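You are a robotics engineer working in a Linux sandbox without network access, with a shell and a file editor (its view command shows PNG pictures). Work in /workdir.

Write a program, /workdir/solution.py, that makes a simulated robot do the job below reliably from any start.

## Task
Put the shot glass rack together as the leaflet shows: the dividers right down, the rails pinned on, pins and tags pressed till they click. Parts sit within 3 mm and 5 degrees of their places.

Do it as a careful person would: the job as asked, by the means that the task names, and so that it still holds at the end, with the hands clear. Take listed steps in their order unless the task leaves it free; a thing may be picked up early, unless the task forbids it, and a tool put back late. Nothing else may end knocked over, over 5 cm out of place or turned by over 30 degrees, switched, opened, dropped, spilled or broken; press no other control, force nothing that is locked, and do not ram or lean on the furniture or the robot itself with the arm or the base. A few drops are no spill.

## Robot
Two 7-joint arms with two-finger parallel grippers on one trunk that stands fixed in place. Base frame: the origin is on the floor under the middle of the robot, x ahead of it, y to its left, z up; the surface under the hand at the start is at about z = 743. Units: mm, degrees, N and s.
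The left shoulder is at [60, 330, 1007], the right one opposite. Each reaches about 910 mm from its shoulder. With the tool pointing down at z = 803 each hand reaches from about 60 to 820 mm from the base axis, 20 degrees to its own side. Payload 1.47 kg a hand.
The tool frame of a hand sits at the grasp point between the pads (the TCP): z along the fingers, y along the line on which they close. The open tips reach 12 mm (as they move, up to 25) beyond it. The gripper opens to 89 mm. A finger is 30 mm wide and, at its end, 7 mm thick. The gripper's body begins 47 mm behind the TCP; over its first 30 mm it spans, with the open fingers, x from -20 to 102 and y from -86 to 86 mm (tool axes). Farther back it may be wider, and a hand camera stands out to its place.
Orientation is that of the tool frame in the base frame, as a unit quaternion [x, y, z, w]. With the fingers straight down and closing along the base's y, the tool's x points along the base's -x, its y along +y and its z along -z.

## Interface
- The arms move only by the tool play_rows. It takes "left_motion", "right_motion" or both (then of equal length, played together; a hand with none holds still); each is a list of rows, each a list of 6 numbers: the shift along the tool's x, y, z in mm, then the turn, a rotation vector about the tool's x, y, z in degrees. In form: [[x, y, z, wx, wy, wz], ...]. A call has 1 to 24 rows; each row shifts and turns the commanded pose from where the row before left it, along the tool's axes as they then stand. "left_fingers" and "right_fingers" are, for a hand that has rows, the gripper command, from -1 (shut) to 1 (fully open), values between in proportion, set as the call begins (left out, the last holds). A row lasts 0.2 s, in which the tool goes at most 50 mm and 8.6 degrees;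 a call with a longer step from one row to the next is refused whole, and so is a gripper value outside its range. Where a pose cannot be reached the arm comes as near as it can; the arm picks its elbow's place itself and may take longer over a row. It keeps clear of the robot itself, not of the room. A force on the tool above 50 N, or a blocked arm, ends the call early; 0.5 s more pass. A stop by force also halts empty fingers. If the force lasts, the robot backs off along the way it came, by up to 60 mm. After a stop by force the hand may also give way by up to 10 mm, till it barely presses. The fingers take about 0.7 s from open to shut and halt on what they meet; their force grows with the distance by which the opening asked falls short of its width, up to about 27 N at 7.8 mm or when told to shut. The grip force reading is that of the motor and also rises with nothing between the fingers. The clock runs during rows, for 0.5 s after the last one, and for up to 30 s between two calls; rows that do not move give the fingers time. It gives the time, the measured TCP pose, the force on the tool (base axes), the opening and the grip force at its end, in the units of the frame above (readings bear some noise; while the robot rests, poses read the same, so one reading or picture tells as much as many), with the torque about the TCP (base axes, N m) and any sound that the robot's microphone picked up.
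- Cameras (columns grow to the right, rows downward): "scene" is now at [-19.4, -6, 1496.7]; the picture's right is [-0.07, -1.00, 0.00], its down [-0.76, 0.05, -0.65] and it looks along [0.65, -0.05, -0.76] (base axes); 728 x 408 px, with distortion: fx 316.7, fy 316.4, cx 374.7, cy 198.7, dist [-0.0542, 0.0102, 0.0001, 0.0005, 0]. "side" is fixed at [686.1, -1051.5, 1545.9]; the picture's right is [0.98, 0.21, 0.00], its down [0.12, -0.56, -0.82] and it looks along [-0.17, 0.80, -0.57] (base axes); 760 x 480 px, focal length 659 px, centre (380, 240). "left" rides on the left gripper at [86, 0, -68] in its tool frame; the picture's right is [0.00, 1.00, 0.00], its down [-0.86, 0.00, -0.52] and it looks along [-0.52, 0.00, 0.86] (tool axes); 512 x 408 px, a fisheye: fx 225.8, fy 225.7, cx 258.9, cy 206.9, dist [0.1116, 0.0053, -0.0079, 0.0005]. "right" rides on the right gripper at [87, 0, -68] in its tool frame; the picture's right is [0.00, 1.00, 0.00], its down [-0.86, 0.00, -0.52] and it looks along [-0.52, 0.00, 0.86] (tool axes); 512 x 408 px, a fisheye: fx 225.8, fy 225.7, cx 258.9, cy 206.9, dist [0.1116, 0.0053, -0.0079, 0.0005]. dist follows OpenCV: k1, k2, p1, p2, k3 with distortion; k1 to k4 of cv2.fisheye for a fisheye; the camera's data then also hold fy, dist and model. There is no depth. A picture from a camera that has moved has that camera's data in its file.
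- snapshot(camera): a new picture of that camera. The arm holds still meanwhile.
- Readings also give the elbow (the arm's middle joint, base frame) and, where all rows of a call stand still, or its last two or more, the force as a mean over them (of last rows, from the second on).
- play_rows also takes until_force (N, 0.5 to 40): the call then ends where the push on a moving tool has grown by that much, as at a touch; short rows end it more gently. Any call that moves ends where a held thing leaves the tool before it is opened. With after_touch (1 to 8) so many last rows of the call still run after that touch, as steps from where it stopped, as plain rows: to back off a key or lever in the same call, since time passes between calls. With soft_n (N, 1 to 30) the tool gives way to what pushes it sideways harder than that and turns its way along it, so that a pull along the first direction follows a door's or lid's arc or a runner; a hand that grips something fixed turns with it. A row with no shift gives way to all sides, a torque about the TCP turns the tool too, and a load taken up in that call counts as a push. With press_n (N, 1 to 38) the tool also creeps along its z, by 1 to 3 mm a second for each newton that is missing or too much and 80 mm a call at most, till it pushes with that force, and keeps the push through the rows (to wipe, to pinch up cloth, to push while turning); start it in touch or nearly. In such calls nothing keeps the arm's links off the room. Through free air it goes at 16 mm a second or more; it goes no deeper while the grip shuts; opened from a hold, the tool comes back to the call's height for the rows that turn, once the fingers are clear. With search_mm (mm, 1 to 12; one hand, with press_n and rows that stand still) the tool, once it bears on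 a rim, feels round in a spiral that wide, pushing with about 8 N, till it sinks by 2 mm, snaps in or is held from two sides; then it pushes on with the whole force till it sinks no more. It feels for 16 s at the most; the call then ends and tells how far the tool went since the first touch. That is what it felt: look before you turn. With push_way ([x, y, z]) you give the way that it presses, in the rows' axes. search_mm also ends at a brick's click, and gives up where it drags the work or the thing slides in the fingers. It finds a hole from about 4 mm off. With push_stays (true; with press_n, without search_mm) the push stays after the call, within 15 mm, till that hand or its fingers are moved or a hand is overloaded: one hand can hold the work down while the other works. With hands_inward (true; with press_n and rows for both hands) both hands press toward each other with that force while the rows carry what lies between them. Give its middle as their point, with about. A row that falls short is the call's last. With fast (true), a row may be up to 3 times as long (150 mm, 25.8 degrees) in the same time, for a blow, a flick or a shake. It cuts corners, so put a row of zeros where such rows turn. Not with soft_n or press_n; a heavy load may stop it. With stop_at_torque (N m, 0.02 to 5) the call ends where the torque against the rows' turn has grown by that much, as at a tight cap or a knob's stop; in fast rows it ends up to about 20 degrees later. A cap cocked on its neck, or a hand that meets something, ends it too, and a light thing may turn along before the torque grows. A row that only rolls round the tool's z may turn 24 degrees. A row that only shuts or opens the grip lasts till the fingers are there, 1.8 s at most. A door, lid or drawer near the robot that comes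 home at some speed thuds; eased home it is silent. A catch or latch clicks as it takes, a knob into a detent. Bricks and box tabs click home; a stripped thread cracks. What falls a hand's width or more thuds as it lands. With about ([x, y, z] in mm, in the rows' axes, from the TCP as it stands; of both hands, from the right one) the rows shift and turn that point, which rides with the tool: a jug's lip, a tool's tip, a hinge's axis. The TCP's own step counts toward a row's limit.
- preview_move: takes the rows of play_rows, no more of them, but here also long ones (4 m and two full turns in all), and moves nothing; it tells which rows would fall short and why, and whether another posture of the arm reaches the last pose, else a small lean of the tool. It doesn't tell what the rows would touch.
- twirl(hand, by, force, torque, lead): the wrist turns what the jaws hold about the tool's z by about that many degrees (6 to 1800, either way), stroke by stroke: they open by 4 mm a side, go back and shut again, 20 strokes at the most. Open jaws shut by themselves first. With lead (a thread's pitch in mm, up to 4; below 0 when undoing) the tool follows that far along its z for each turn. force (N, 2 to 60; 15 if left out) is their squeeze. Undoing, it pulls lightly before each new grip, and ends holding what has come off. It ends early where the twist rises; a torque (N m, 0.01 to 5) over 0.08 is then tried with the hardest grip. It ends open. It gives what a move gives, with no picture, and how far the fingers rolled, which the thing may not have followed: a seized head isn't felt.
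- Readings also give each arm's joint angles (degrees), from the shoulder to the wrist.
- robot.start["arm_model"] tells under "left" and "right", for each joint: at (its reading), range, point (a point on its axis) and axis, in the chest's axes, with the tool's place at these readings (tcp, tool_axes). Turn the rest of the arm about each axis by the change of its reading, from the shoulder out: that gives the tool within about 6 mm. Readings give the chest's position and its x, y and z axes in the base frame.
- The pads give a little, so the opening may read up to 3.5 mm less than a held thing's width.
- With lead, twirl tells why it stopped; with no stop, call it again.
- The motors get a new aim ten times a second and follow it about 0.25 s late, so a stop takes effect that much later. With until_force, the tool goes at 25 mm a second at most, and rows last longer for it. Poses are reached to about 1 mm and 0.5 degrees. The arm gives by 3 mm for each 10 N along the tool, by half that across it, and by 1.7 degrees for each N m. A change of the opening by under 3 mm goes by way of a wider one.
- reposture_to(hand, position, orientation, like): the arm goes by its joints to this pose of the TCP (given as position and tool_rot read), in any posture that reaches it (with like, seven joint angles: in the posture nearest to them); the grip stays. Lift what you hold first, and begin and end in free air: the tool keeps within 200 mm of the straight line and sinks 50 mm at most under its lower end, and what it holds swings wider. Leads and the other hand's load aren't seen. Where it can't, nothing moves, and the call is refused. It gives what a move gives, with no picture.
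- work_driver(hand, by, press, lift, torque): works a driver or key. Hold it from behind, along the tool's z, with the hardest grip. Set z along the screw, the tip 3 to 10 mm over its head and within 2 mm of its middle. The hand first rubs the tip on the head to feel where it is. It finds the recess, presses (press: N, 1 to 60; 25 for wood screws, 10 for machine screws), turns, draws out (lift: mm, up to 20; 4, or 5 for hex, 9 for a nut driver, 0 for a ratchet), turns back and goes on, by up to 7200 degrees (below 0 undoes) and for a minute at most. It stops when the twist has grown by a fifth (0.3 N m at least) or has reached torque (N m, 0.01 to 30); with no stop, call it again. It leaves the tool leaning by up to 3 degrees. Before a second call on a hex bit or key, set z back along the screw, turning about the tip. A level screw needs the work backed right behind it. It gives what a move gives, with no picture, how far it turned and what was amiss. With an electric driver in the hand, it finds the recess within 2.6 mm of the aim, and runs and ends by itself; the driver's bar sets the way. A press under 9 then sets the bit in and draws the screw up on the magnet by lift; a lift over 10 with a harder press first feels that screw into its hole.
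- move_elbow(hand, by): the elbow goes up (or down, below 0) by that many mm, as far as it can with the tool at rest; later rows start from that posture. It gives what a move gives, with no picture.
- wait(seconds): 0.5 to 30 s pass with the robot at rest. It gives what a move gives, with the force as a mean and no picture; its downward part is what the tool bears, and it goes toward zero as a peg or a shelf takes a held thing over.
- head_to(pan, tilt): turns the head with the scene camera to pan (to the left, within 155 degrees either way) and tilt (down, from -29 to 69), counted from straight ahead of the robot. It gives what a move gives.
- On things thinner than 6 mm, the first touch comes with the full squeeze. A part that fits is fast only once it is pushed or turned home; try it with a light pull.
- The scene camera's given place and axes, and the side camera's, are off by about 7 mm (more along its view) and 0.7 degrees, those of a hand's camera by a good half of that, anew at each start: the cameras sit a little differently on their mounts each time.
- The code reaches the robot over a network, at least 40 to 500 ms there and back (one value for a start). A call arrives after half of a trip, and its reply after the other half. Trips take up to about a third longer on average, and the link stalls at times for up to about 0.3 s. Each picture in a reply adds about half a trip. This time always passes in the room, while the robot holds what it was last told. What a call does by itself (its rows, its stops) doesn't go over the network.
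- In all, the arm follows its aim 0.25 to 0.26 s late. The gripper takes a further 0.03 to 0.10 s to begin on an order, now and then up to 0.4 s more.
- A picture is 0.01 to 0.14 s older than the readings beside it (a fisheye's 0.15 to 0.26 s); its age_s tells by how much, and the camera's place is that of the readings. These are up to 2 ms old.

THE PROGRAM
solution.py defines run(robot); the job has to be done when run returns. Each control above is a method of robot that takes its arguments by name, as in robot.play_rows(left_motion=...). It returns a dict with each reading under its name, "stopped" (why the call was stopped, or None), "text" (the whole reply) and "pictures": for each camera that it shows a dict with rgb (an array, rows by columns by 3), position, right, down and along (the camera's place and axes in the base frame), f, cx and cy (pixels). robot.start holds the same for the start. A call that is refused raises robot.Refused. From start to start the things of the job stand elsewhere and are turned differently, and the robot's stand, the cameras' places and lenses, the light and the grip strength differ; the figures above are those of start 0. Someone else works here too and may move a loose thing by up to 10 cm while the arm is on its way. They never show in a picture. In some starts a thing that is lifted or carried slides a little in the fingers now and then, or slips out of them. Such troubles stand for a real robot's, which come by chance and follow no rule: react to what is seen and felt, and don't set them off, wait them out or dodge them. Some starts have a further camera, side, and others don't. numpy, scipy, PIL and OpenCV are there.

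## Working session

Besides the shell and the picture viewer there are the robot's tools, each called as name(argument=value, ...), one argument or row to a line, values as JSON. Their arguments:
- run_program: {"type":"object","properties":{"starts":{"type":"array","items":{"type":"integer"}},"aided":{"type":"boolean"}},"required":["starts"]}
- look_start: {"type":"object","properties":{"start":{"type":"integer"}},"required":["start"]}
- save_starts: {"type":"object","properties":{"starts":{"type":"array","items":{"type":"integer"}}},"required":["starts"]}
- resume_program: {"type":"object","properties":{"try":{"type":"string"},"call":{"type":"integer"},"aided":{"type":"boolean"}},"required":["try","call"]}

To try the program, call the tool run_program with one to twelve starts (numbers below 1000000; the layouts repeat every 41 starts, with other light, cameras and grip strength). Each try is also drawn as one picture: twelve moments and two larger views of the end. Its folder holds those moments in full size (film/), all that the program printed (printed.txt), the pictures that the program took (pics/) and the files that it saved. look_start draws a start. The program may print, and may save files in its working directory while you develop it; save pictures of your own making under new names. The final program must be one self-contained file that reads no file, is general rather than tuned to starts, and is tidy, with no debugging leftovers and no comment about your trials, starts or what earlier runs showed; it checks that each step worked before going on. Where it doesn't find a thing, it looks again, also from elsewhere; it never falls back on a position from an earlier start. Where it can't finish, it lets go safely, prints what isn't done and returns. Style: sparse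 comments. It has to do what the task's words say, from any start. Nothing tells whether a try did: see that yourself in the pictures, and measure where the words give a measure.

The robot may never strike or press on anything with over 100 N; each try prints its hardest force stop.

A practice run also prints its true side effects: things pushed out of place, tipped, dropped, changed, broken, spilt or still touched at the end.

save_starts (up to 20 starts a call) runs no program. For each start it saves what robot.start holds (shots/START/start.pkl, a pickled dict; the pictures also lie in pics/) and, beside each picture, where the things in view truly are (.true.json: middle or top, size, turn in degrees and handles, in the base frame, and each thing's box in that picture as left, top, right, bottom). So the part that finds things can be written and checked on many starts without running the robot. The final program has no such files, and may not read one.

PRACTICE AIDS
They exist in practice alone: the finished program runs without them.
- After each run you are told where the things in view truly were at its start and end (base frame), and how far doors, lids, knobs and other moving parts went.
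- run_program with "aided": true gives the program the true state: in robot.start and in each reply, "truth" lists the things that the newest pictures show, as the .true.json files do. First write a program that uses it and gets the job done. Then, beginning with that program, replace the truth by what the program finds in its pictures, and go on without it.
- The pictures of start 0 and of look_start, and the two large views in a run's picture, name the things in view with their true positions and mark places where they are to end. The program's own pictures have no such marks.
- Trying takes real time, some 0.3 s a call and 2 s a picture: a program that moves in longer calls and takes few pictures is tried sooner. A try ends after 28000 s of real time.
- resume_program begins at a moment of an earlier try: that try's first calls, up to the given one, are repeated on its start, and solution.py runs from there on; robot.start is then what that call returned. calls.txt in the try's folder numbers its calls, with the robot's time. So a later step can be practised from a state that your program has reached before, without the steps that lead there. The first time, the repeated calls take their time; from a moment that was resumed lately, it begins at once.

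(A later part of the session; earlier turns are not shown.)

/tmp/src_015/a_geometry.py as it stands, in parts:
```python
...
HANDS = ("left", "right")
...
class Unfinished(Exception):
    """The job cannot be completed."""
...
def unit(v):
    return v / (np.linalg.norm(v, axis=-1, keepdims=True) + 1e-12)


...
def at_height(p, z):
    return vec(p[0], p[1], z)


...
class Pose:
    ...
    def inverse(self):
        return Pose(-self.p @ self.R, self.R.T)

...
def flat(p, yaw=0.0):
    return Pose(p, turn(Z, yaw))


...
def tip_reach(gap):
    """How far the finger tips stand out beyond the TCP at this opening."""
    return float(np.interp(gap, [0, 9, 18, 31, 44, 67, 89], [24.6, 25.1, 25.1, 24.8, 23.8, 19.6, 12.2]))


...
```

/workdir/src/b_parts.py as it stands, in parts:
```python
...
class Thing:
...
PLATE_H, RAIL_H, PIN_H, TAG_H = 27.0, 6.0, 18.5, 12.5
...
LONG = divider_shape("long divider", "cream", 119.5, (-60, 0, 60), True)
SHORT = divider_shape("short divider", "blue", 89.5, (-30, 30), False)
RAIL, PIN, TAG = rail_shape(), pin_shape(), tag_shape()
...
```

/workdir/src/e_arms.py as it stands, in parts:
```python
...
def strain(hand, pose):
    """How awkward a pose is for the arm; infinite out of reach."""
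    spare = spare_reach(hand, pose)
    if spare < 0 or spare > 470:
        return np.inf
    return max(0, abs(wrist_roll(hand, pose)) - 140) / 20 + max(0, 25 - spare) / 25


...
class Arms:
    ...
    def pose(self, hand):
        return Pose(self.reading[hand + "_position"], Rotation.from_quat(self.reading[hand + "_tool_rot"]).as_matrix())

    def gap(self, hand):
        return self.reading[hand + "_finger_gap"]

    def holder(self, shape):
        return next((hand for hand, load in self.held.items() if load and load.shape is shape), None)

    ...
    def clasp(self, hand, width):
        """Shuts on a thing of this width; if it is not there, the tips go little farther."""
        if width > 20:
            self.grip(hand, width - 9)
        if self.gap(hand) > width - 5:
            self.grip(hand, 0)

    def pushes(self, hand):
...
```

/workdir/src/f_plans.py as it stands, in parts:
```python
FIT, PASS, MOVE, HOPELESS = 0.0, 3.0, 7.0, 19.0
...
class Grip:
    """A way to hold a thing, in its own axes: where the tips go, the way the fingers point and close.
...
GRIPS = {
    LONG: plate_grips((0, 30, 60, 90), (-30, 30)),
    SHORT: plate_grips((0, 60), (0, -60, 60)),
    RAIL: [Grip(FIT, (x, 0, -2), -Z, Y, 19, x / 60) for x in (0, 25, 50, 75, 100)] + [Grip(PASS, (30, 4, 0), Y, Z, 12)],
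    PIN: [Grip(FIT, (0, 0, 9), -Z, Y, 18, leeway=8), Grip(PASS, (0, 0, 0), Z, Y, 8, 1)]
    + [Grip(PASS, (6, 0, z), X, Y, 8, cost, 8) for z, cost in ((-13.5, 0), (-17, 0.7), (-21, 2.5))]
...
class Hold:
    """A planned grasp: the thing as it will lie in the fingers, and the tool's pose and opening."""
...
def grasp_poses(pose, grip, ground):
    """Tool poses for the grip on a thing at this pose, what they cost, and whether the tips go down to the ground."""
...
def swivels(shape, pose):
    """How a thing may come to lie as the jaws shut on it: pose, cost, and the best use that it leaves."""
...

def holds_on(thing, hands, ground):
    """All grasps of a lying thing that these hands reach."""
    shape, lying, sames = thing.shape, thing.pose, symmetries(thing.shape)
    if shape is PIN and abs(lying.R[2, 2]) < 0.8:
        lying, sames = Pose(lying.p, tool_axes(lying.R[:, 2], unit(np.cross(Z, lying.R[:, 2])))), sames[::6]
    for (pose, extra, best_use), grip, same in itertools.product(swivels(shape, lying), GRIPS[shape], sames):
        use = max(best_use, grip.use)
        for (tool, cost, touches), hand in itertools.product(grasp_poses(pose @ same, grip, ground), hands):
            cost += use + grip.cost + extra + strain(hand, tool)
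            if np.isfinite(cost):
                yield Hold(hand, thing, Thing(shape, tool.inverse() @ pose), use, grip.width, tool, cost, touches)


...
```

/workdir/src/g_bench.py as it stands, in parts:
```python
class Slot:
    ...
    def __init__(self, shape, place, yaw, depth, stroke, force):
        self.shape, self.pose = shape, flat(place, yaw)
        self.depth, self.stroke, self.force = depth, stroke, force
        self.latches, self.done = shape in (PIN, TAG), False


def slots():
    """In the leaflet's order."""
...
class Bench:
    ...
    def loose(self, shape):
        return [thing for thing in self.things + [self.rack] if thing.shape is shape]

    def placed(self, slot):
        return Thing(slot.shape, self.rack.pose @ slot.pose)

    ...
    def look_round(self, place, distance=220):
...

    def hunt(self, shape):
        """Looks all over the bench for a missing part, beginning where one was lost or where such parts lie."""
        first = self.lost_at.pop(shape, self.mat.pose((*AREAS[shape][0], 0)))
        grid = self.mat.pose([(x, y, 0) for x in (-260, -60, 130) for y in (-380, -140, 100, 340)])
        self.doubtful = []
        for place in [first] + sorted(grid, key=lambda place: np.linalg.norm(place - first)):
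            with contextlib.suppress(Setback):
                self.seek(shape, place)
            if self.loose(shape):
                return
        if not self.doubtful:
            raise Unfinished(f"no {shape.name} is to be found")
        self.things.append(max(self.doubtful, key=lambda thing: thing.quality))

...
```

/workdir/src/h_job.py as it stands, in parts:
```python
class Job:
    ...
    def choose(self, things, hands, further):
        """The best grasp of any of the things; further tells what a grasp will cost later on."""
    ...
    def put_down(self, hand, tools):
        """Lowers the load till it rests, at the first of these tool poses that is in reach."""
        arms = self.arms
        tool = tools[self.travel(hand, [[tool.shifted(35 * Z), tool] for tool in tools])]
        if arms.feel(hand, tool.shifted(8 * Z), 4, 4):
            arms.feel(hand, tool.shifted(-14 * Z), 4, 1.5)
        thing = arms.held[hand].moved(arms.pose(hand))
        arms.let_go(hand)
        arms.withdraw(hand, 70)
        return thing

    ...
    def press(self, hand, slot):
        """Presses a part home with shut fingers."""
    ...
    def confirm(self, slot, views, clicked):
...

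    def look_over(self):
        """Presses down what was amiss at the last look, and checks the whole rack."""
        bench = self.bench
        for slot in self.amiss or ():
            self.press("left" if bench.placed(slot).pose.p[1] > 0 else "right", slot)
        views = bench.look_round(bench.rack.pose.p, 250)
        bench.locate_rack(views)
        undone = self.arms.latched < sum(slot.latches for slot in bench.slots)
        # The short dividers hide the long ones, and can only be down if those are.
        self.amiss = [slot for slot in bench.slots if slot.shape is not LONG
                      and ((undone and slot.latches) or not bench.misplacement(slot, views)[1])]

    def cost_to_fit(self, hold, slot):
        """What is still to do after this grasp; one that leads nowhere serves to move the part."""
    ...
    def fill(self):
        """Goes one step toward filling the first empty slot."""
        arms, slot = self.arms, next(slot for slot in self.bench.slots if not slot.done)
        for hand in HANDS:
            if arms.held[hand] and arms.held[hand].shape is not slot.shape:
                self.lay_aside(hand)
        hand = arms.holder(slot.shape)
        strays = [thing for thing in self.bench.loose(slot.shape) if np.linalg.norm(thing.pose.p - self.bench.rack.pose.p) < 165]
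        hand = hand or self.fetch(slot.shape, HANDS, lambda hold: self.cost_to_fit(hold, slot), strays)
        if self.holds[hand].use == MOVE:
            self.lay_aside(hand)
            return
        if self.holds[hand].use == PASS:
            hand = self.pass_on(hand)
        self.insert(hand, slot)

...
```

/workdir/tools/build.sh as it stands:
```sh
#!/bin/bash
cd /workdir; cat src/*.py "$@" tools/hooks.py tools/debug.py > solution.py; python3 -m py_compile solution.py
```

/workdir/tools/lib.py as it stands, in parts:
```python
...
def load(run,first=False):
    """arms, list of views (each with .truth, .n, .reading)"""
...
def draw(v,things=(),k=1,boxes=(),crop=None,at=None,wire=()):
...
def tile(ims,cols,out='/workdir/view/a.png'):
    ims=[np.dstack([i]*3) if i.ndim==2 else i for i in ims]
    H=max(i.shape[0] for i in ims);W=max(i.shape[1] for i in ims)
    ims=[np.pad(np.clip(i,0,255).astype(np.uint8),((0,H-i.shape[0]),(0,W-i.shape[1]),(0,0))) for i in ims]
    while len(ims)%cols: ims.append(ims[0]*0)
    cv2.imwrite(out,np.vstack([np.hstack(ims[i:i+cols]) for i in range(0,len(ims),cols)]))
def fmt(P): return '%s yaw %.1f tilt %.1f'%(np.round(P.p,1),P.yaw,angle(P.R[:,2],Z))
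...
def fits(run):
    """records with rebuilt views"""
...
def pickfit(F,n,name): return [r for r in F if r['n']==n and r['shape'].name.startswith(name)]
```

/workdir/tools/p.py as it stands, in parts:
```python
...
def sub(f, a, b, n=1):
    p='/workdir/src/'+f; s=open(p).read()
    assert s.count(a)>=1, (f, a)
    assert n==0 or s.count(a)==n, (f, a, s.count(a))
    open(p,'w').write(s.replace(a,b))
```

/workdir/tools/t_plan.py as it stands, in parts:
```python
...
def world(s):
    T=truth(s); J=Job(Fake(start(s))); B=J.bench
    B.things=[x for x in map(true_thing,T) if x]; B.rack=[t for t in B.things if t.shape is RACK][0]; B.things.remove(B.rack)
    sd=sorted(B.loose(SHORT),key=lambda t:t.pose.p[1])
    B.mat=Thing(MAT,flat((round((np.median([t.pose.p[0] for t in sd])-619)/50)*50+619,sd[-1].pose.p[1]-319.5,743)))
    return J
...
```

```bash
cd /workdir; cat > /tmp/v33.py <<'E'
exec(open('/workdir/tools/lib.py').read())
F=fits('017_start33')
r=pickfit(F,190,'long')[0]
tile([draw(v,r['result'][:1],2,crop=300) for v in r['views']],3)
E
python /tmp/v33.py; cat src/b_parts.py
```

```text
def line_marks(a, b, outward, spacing, face=Z):
    """Points along an edge of a bright face: place, way along, way off the face, and the face's normal."""
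    a, b = np.array(a, float), np.array(b, float)
    n = max(1, int(round(np.linalg.norm(b - a) / spacing)))
    return np.array([[a + (b - a) * (i + 0.5) / n, unit(b - a), outward, face] for i in range(n)], float)


def strip_marks(a, b, width, spacing):
    a, b = np.array(a, float), np.array(b, float)
    across = np.cross(unit(b - a), Z)
    return np.concatenate([line_marks(a + s * across * width / 2, b + s * across * width / 2, s * across, spacing)
                           for s in (-1, 1)])


def hole_marks(centre, radius, face=Z, count=14):
    return np.array([[centre + radius * level(a), level(a + 90), -level(a), face]
                     for a in np.arange(count) * 360 / count], float)


def rings(*profile, step=15):
    return np.array([r * level(a) + z * Z for r, z in profile for a in range(0, 360, step)])


def slab(corners, thickness):
    return np.array([(x, s * thickness / 2, z) for x, z in corners for s in (-1, 1)], float)


class Shape:
    """A kind of thing, z up as it is to end.

    boxes serve for clearance and hiding, hulls (convex pieces) for its outline, marks for its other edges.
    clues are (mask, points, weight) for the search; rests are the turns it may lie in, the usual ones first.
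    """

    def __init__(self, name, colour, boxes, clues, rests, yaws, spread, hulls=(), marks=(), spacing=6.0):
        self.name, self.colour, self.boxes, self.clues = name, colour, boxes, clues
        self.rests, self.yaws, self.spread, self.hulls, self.spacing = rests, yaws, spread, hulls, spacing
        self.marks = np.concatenate(marks) if len(marks) else np.zeros((0, 4, 3))
        self.corners = np.concatenate(hulls or [box.corners() for box in boxes])
        self.slits = []


def filled(colour, boxes, spacing, core=None):
    """Clues that a thing is of this colour and that the air round it is not."""
    if core is None:
        core = skin_of([Box(box.pose, np.maximum(box.half - 1.5, 0)) for box in boxes], spacing)
    around = skin_of([Box(box.pose, box.half + 5) for box in boxes], spacing)
    return [(colour, core, 1.0), (colour, around[np.min([box.distance(around) for box in boxes], axis=0) > 4.5], -0.8)]


class Thing:
    def __init__(self, shape, pose, quality=1.0):
        self.shape, self.pose, self.quality = shape, pose, quality

    def moved(self, pose):
        return Thing(self.shape, pose @ self.pose, self.quality)

    def upended(self):
        return Thing(self.shape, self.pose @ Pose(R=turn(X, 180)), self.quality)

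    def boxes(self):
        return [box.moved(self.pose) for box in self.shape.boxes]


def boxes_of(things):
    return [box for thing in things for box in thing.boxes()]


RACK_L, RACK_W, RACK_H, WALL, FLOOR, GRID = 124.0, 94.0, 60.0, 4.0, 5.0, 15.0
POST_X, POST_Y = 115.0, 85.0
MAT_X, MAT_Y, COMB_H = 154.0, 344.5, 17.0
PLATE_H, RAIL_H, PIN_H, TAG_H = 27.0, 6.0, 18.5, 12.5
LEAFLET = (4, 212, 166)


def border(x, y, z, spacing):
    ends = [(-x, -y, z), (x, -y, z), (x, y, z), (-x, y, z)]
    return np.concatenate([line_marks(a, b, np.cross(Z, unit(np.subtract(b, a))), spacing)
                           for a, b in zip(ends, ends[1:] + ends[:1])])


def mat_shape():
    """The mat with the fittings that stand on it, the leaflet behind it, and the next kit."""
    boxes = [Box(Pose((268, y, 128), turn(Y, 36)), LEAFLET) for y in (0, -720)]
    boxes += [Box.span((-129, -100), (-710, -401), (0, 22)), Box.span((-55, 17), (-535, -458), (0, 18))]
    boxes += [Box.span((-128, 58), (-299.5, -269.5), (0, 26)), Box.span((205, 360), (-150, 150), (-3, 45)),
              Box.span((-MAT_X, MAT_X), (-MAT_Y, MAT_Y), (-3, 0))]
    boxes += [Box.span((85, 125), (y - 2, y + 2), (0, 18)) for y in (-274.5, -316.5)]
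    boxes += [Box.span((x - 5, x + 5), (161, 334), (0, COMB_H)) for x in (-50, 50)]
    clues = [("dark", border(MAT_X - 5 * s, MAT_Y - 5 * s, 0, 15)[:, 0], s) for s in (1, -1)]
    block = [strip_marks((-124, -284.5, 26), (54, -284.5, 26), 30, 6), strip_marks((-35, -296, 26), (-35, -273, 26), 186, 2)]
    return Shape("mat", "grey", boxes, clues, [[np.eye(3)]], np.arange(-6, 6.1, 0.5), (5, 5, 0.1, 0.02, 0.02, 1),
                 marks=[border(MAT_X, MAT_Y, 0, 12)] + block)


def rack_shape(with_floor):
    marks, boxes = [], []
    for s in (-1, 1):
        x, y = s * (RACK_L - WALL / 2), s * (RACK_W - WALL / 2)
        marks += [strip_marks((-104, y, RACK_H), (104, y, RACK_H), WALL, 6),
                  strip_marks((x, -74, RACK_H), (x, 74, RACK_H), WALL, 5)]
        marks += [hole_marks(vec(s * POST_X, t * POST_Y, RACK_H), 4.5) for t in (-1, 1)]
        boxes += [Box.span((-RACK_L, RACK_L), (y - 2, y + 2), (0, RACK_H)),
                  Box.span((x - 2, x + 2), (-RACK_W, RACK_W), (0, RACK_H))]
        boxes += [Box(Pose((s * POST_X, t * POST_Y, RACK_H / 2)), (7, 7, RACK_H / 2)) for t in (-1, 1)]
    boxes.append(Box.span((-RACK_L, RACK_L), (-RACK_W, RACK_W), (0, FLOOR)))
    if with_floor:
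        marks += [strip_marks((i * GRID, -5 * GRID, FLOOR), (i * GRID, 5 * GRID, FLOOR), 3.6, GRID) for i in range(-6, 7)]
        marks += [strip_marks((-7 * GRID, i * GRID, FLOOR), (7 * GRID, i * GRID, FLOOR), 3.6, GRID) for i in range(-4, 5)]
    clues = [("rim", border(RACK_L - inset, RACK_W - inset, RACK_H, 9)[:, 0], weight) for inset, weight in ((2, 1), (7, -0.8))]
    return Shape("rack", "grey", boxes, clues, [[np.eye(3)]], np.arange(0, 180, 1.5), (5, 5, 1.5, 0.5, 0.5, 3), marks=marks)


def divider_shape(name, colour, half, slots, slots_up):
    h, s = PLATE_H, 1 if slots_up else -1

    def piece(left, right, z):
        low, high = sorted((0, z))
        corners = [(left, low), (left, high), (right, low), (right, high)]
        return slab([(x - 4 * np.sign(x) * (abs(x) == half and level_z == -h), level_z) for x, level_z in corners], 3)

    cuts = [-half] + [x + side for x in slots for side in (-2, 2)] + [half]
    teeth = list(zip(cuts[::2], cuts[1::2]))
    hulls = [piece(-half, half, -s * h)] + [piece(a, b, s * h) for a, b in teeth]
    marks = [strip_marks((a + 4, 0, h), (b - 4, 0, h), 3, 6) for a, b in (teeth if slots_up else [(-half, half)])]
    boxes = [Box(Pose(), (half, 1.5, h))]
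    clues = filled(colour, boxes, 14) + [("ridge", line_marks((-half, 0, h), (half, 0, h), Y, 6)[:, 0], 0.5)]
    rests = [[np.eye(3)], [turn(X, 90)], [turn(X, tilt) for tilt in (15, 30, 45, 60)]]
    shape = Shape(name, colour, boxes, clues, rests, np.arange(0, 360, 1.5), (5, 4, 3, 4, 2, 2), hulls, marks)
    shape.slits = [vec(x, 0, s * h / 2) for x in slots]
    return shape


def rail_shape():
    body = Box(Pose(), (RACK_L, 9.5, RAIL_H))
    marks = [hole_marks(vec(s * POST_X, 0, t * RAIL_H), 4.5, t * Z) for s in (-1, 1) for t in (-1, 1)]
    return Shape("rail", "green", [body], filled("green", [body], 12), [[np.eye(3)], [turn(X, 90)]],
                 np.arange(0, 180, 1.5), (5, 4, 3, 0.7, 2, 2), [body.corners()], marks, 5)


def pin_shape():
    boxes = [Box.span((-8, 8), (-8, 8), (6.5, PIN_H)), Box.span((-3.6, 3.6), (-3.6, 3.6), (-PIN_H, 6.5))]
    hulls = [rings((9, 6.5), (9, PIN_H - 2), (7, PIN_H)), rings((4, 6.5), (4, 5 - PIN_H), (1.5, -PIN_H))]
    core = np.concatenate([rings((7, 8), (7, 16), step=45), rings(*[(2, z) for z in range(-16, 6, 4)], step=90)])
    return Shape("pin", "red", boxes, filled("red", boxes, 5, core), [[turn(X, tilt) for tilt in (0, 30, 60, 77, 90, 180)]],
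                 np.arange(0, 360, 12), (4, 4, 4, 12, 12, 0.1), hulls, spacing=2)


def tag_shape():
    cap = Box.span((-15, 15), (-5, 5), (2.5, TAG_H))
    legs = [Box.span((-15, 15), (2.2 * s, 5 * s), (-TAG_H, 2.5)) for s in (-1, 1)]
    boxes = [Box(Pose(), (15, 5, TAG_H))]
    return Shape("tag", "yellow", boxes, filled("yellow", boxes, 5), [[np.eye(3), turn(X, 90), turn(Y, 90)]],
                 np.arange(0, 180, 9), (4, 4, 4, 8, 8, 8), [box.corners() for box in [cap] + legs], spacing=2)


MAT, RACK, RACK_WITH_FLOOR = mat_shape(), rack_shape(False), rack_shape(True)
LONG = divider_shape("long divider", "cream", 119.5, (-60, 0, 60), True)
SHORT = divider_shape("short divider", "blue", 89.5, (-30, 30), False)
RAIL, PIN, TAG = rail_shape(), pin_shape(), tag_shape()
BENCH = Box.span((150, 1200), (-1200, 1200), (600, BENCH_Z))
```

View /workdir/view/a.png

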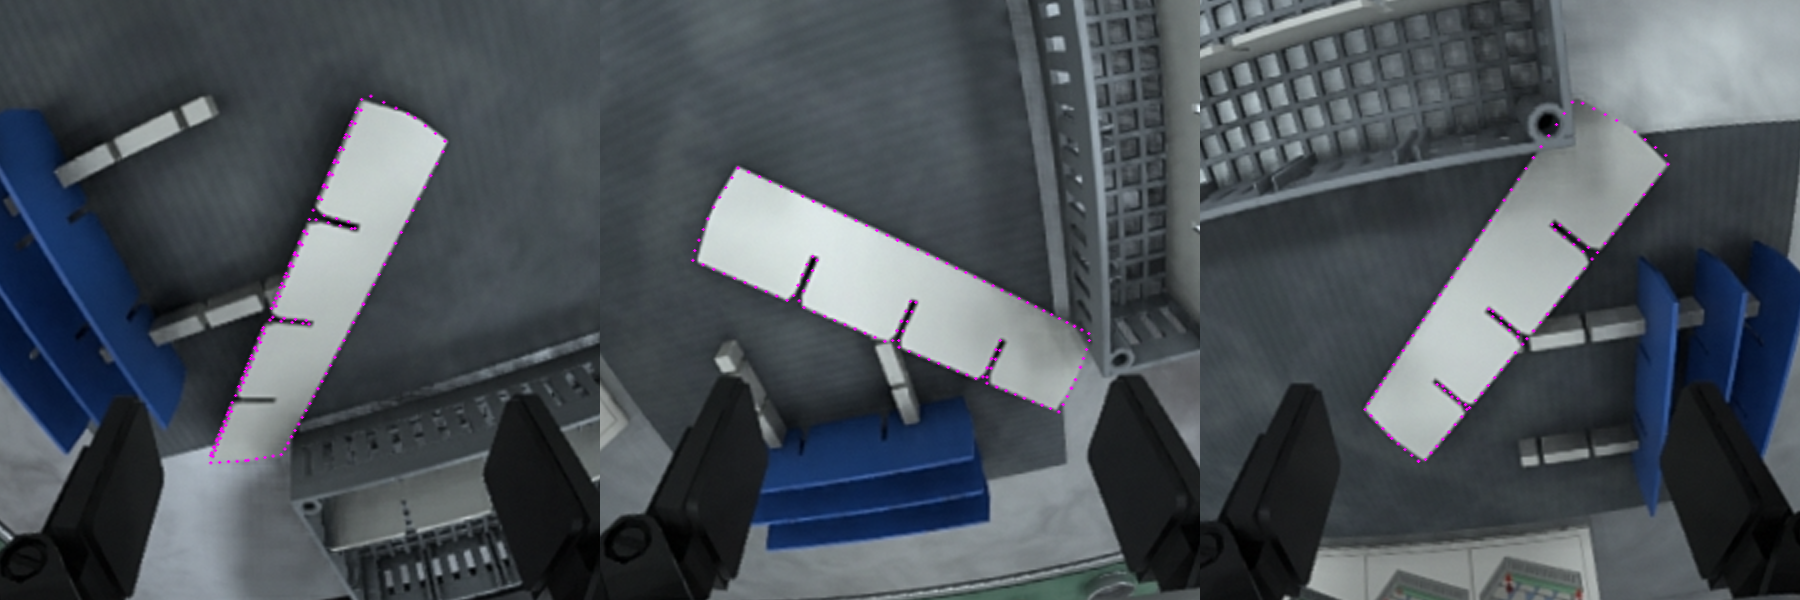

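```bash
cd /workdir; cat > /tmp/e.py <<'E'
exec(open('/workdir/tools/p.py').read())
sub('f_plans.py','''def holds_on(thing, hands, ground):''','''def grips_at(shape, pose):
    """The shape's grips, and level ones across a plate that lies with one edge up on something."""
    yield from GRIPS[shape]
    rise = abs(pose.R[2, 2])
    if shape in (LONG, SHORT) and 0.1 < rise < 0.75:
        across = at_height(pose.R[:, 2], 0)
        width = round(2 * PLATE_H * np.linalg.norm(across) + 3 * rise)
        for x in range(-75, 76, 30):
            yield Grip(MOVE, x * X - (PLATE_H * rise + 4.5) * pose.R[2], -pose.R[2], unit(across) @ pose.R, width,
                       abs(x) / 40, 6, -0.5, 16)


def holds_on(thing, hands, ground):''')
sub('f_plans.py','''    for (pose, extra, best_use), grip, same in itertools.product(swivels(shape, lying), GRIPS[shape], sames):
        use = max(best_use, grip.use)
        for (tool, cost, touches), hand in itertools.product(grasp_poses(pose @ same, grip, ground), hands):
            cost += use + grip.cost + extra + strain(hand, tool)
            if np.isfinite(cost):
                yield Hold(hand, thing, Thing(shape, tool.inverse() @ pose), use, grip.width, tool, cost, touches)
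''','''    for (pose, extra, best_use), same in itertools.product(swivels(shape, lying), sames):
        for grip in grips_at(shape, pose @ same):
            use = max(best_use, grip.use)
            for (tool, cost, touches), hand in itertools.product(grasp_poses(pose @ same, grip, ground), hands):
                cost += use + grip.cost + extra + strain(hand, tool)
                if np.isfinite(cost):
                    yield Hold(hand, thing, Thing(shape, tool.inverse() @ pose), use, grip.width, tool, cost, touches)
''')
sub('e_arms.py','''        """Shuts on a thing of this width; if it is not there, the tips go little farther."""
        if width > 20:
            self.grip(hand, width - 9)
        if self.gap(hand) > width - 5:
            self.grip(hand, 0)
''','''        """Shuts on a thing of this width; having missed a flat plate, the tips don't grind on over it."""
        if width >= 2 * PLATE_H:
            self.grip(hand, width - 9)
        if self.gap(hand) > width - 5:
            self.grip(hand, 0)
''')
sub('g_bench.py','''        self.latches, self.done = shape in (PIN, TAG), False
''','''        self.latches = shape in (PIN, TAG)
        self.pressed = self.done = False
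''')
sub('g_bench.py','''    def hunt(self, shape):''','''    def lodged(self, slot):
        """A part that has fallen into the slot and stands there, if any."""
        place = self.placed(slot).pose.p
        return next((thing for thing in self.things + self.doubtful if thing.shape is slot.shape
                     and thing.pose.R[2, 2] > 0.95 and (np.abs(thing.pose.p - place) < (6, 6, 16)).all()), None)

    def hunt(self, shape):''')
sub('h_job.py','''        arms = self.arms
        top = self.bench.placed(slot)''','''        arms, slot.pressed = self.arms, True
        top = self.bench.placed(slot)''')
sub('h_job.py','''    def look_over(self):''','''    def hand_for(self, slot):
        return "left" if self.bench.placed(slot).pose.p[1] > 0 else "right"

    def press_lodged(self, slot, thing):
        arms, bench = self.arms, self.bench
        bench.things = [other for other in bench.things if other is not thing]
        self.press(self.hand_for(slot), slot)
        clicked = arms.latched > sum(other.latches and other.done for other in bench.slots)
        self.confirm(slot, bench.look_round(bench.placed(slot).pose.p), clicked)

    def look_over(self):''')
sub('h_job.py','''            self.press("left" if bench.placed(slot).pose.p[1] > 0 else "right", slot)''','''            self.press(self.hand_for(slot), slot)''')
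sub('h_job.py','''        hand = arms.holder(slot.shape)
        strays''','''        hand, lodged = arms.holder(slot.shape), self.bench.lodged(slot)
        if lodged and slot.latches and not (hand or slot.pressed):
            self.press_lodged(slot, lodged)
            return
        strays''')
E
python /tmp/e.py
cat > /tmp/t.py <<'E'
exec(open('/workdir/tools/t_plan.py').read().split("if __name__")[0])
J=world(33); B=J.bench
B.rack.pose=flat((B.mat.pose.p[0]-260,0,740),90)
F=fits('017_start33'); r=pickfit(F,190,'long')[0]
B.things=[t for t in B.things if t.shape is not LONG]+r['result'][:1]
B.slots[0].done=True
t=time.time()
h=J.choose(B.loose(LONG),HANDS,lambda h:J.cost_to_fit(h,B.slots[1]))
print(time.time()-t,h and (h.hand,h.use,h.width,h.gap,h.cost,h.touches,fmt(h.pose),h.pose((0,0,tip_reach(h.width))),fmt(h.load.pose)))
E
python /tmp/t.py; sed -n 50,56p runs/017_start33/debug.txt | cut -c1-80; sed -n 168,174p runs/017_start33/calls.txt | cut -c1-150
```

```text
0.5115487575531006 ('left', 7.0, 50, 66, np.float64(12.502034415738759), np.True_, '[628.2  46.4 765.2] yaw -42.2 tilt 180.0', array([628.2,  46.4, 742.5]), '[-45.  -0.   9.] yaw -180.0 tilt 114.4')
[#128 p29 241s]       long divider q0.80 [667.4 142.2 770. ] yaw -0.0 tilt 16.1 
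[#128 p29 241s] FILL 0 long divider
[#128 p29 241s]  choose NONE
[#137 p32 286s]   search long divider 2 25s
[#137 p32 286s]       long divider q0.61 [661.1 132.2 770.2] yaw 0.1 tilt 4.0 | 
[#137 p32 286s]       long divider q0.44 [612.1  83.4 768.8] yaw 158.6 tilt 2.2 
[#137 p32 286s]     take_stock long divider q0.44 [612.1  82.9 765.7] yaw 158.4 
168 389.9 s play_rows
169 392.2 s play_rows
170 394.3 s play_rows
171 394.5 s snapshot
172 395.0 s snapshot
173 400.1 s preview_move
174 403.3 s play_rows
```

```bash
cd /workdir; cat tools/debug.py | head -60; cat >> tools/drop.py <<'E'
def _limit():
    import time
    t0, old = time.time(), Job.fill
    def fill(self):
        if time.time() - t0 > 3900: raise Unfinished('dev time limit')
        return old(self)
    Job.fill = fill
_limit()
E
tools/build.sh tools/drop.py; python -c "import solution"
```

```text
# ---- development logger ----
import pickle as _pickle, time as _time, traceback as _tb, sys as _sys
np.set_printoptions(precision=1, suppress=True, linewidth=220)
_out = None
def _say(*a):
    global _out
    if _out is None: _out = open('debug.txt', 'w') if 'LOG' in globals() else _sys.stdout
    _print(*a, file=_out, flush=True)
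_print = print
class _Log:
    def __init__(s, robot):
        s.r, s.Refused, s.start = robot, robot.Refused, robot.start
        s.f = open('replies.pkl', 'wb'); s.n = 0; s.t0 = _time.time(); s.last = robot.start; s.pics = 0
        s.put('start', {}, robot.start)
    def put(s, name, args, reply):
        d = dict(reply)
        if d.get('pictures'):
            d['pictures'] = {k: {**v, 'rgb': cv2.imencode('.png', v['rgb'])[1]} for k, v in d['pictures'].items()}
        _pickle.dump((name, args, d), s.f); s.f.flush()
    def __getattr__(s, name):
        def call(**args):
            try: reply = getattr(s.r, name)(**args)
            except s.Refused as e:
                s.put(name, args, {'refused': str(e)}); _say('   . REFUSED', name, str(e)[:200]); raise
            s.n += 1; s.put(name, args, reply); s.pics += name == 'snapshot'
            if name == 'preview_move' and 'fall short' in reply['text']: _say('   . preview', reply['text'][:260].replace('\n', ' '))
            if 'left_position' in reply:
                s.last = reply
                if reply['stopped'] or reply.get('heard'):
                    h = 'left' if 'left_motion' in args else 'right'
                    _say('   . #%d' % s.n, h, reply[h + '_position'], 'F', reply[h + '_ft_force'], 'gap', reply[h + '_finger_gap'], (reply['stopped'] or '')[:90], reply.get('heard') or '')
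            return reply
        return call
def DBG(*a):
    L = globals().get('LOG')
    _say('[#%d p%d %.0fs]' % (L.n, L.pics, L.last['clock']) if L else '', *a)
def fmt(P): return '%s yaw %.1f tilt %.1f' % (np.round(P.p, 1), P.yaw, angle(P.R[:, 2], Z))
_run = run
def run(robot):
    global LOG
    LOG = _Log(robot)
    for _f in globals().get('_hooks', []): _f()
    try: _run(LOG)
    except Exception: _tb.print_exc(file=_sys.stdout)
    print('END calls %d pics %d clock %.0f real %.0f cpu %.0f' % (LOG.n, LOG.pics, LOG.last['clock'], _time.time() - LOG.t0, _time.process_time()))
```

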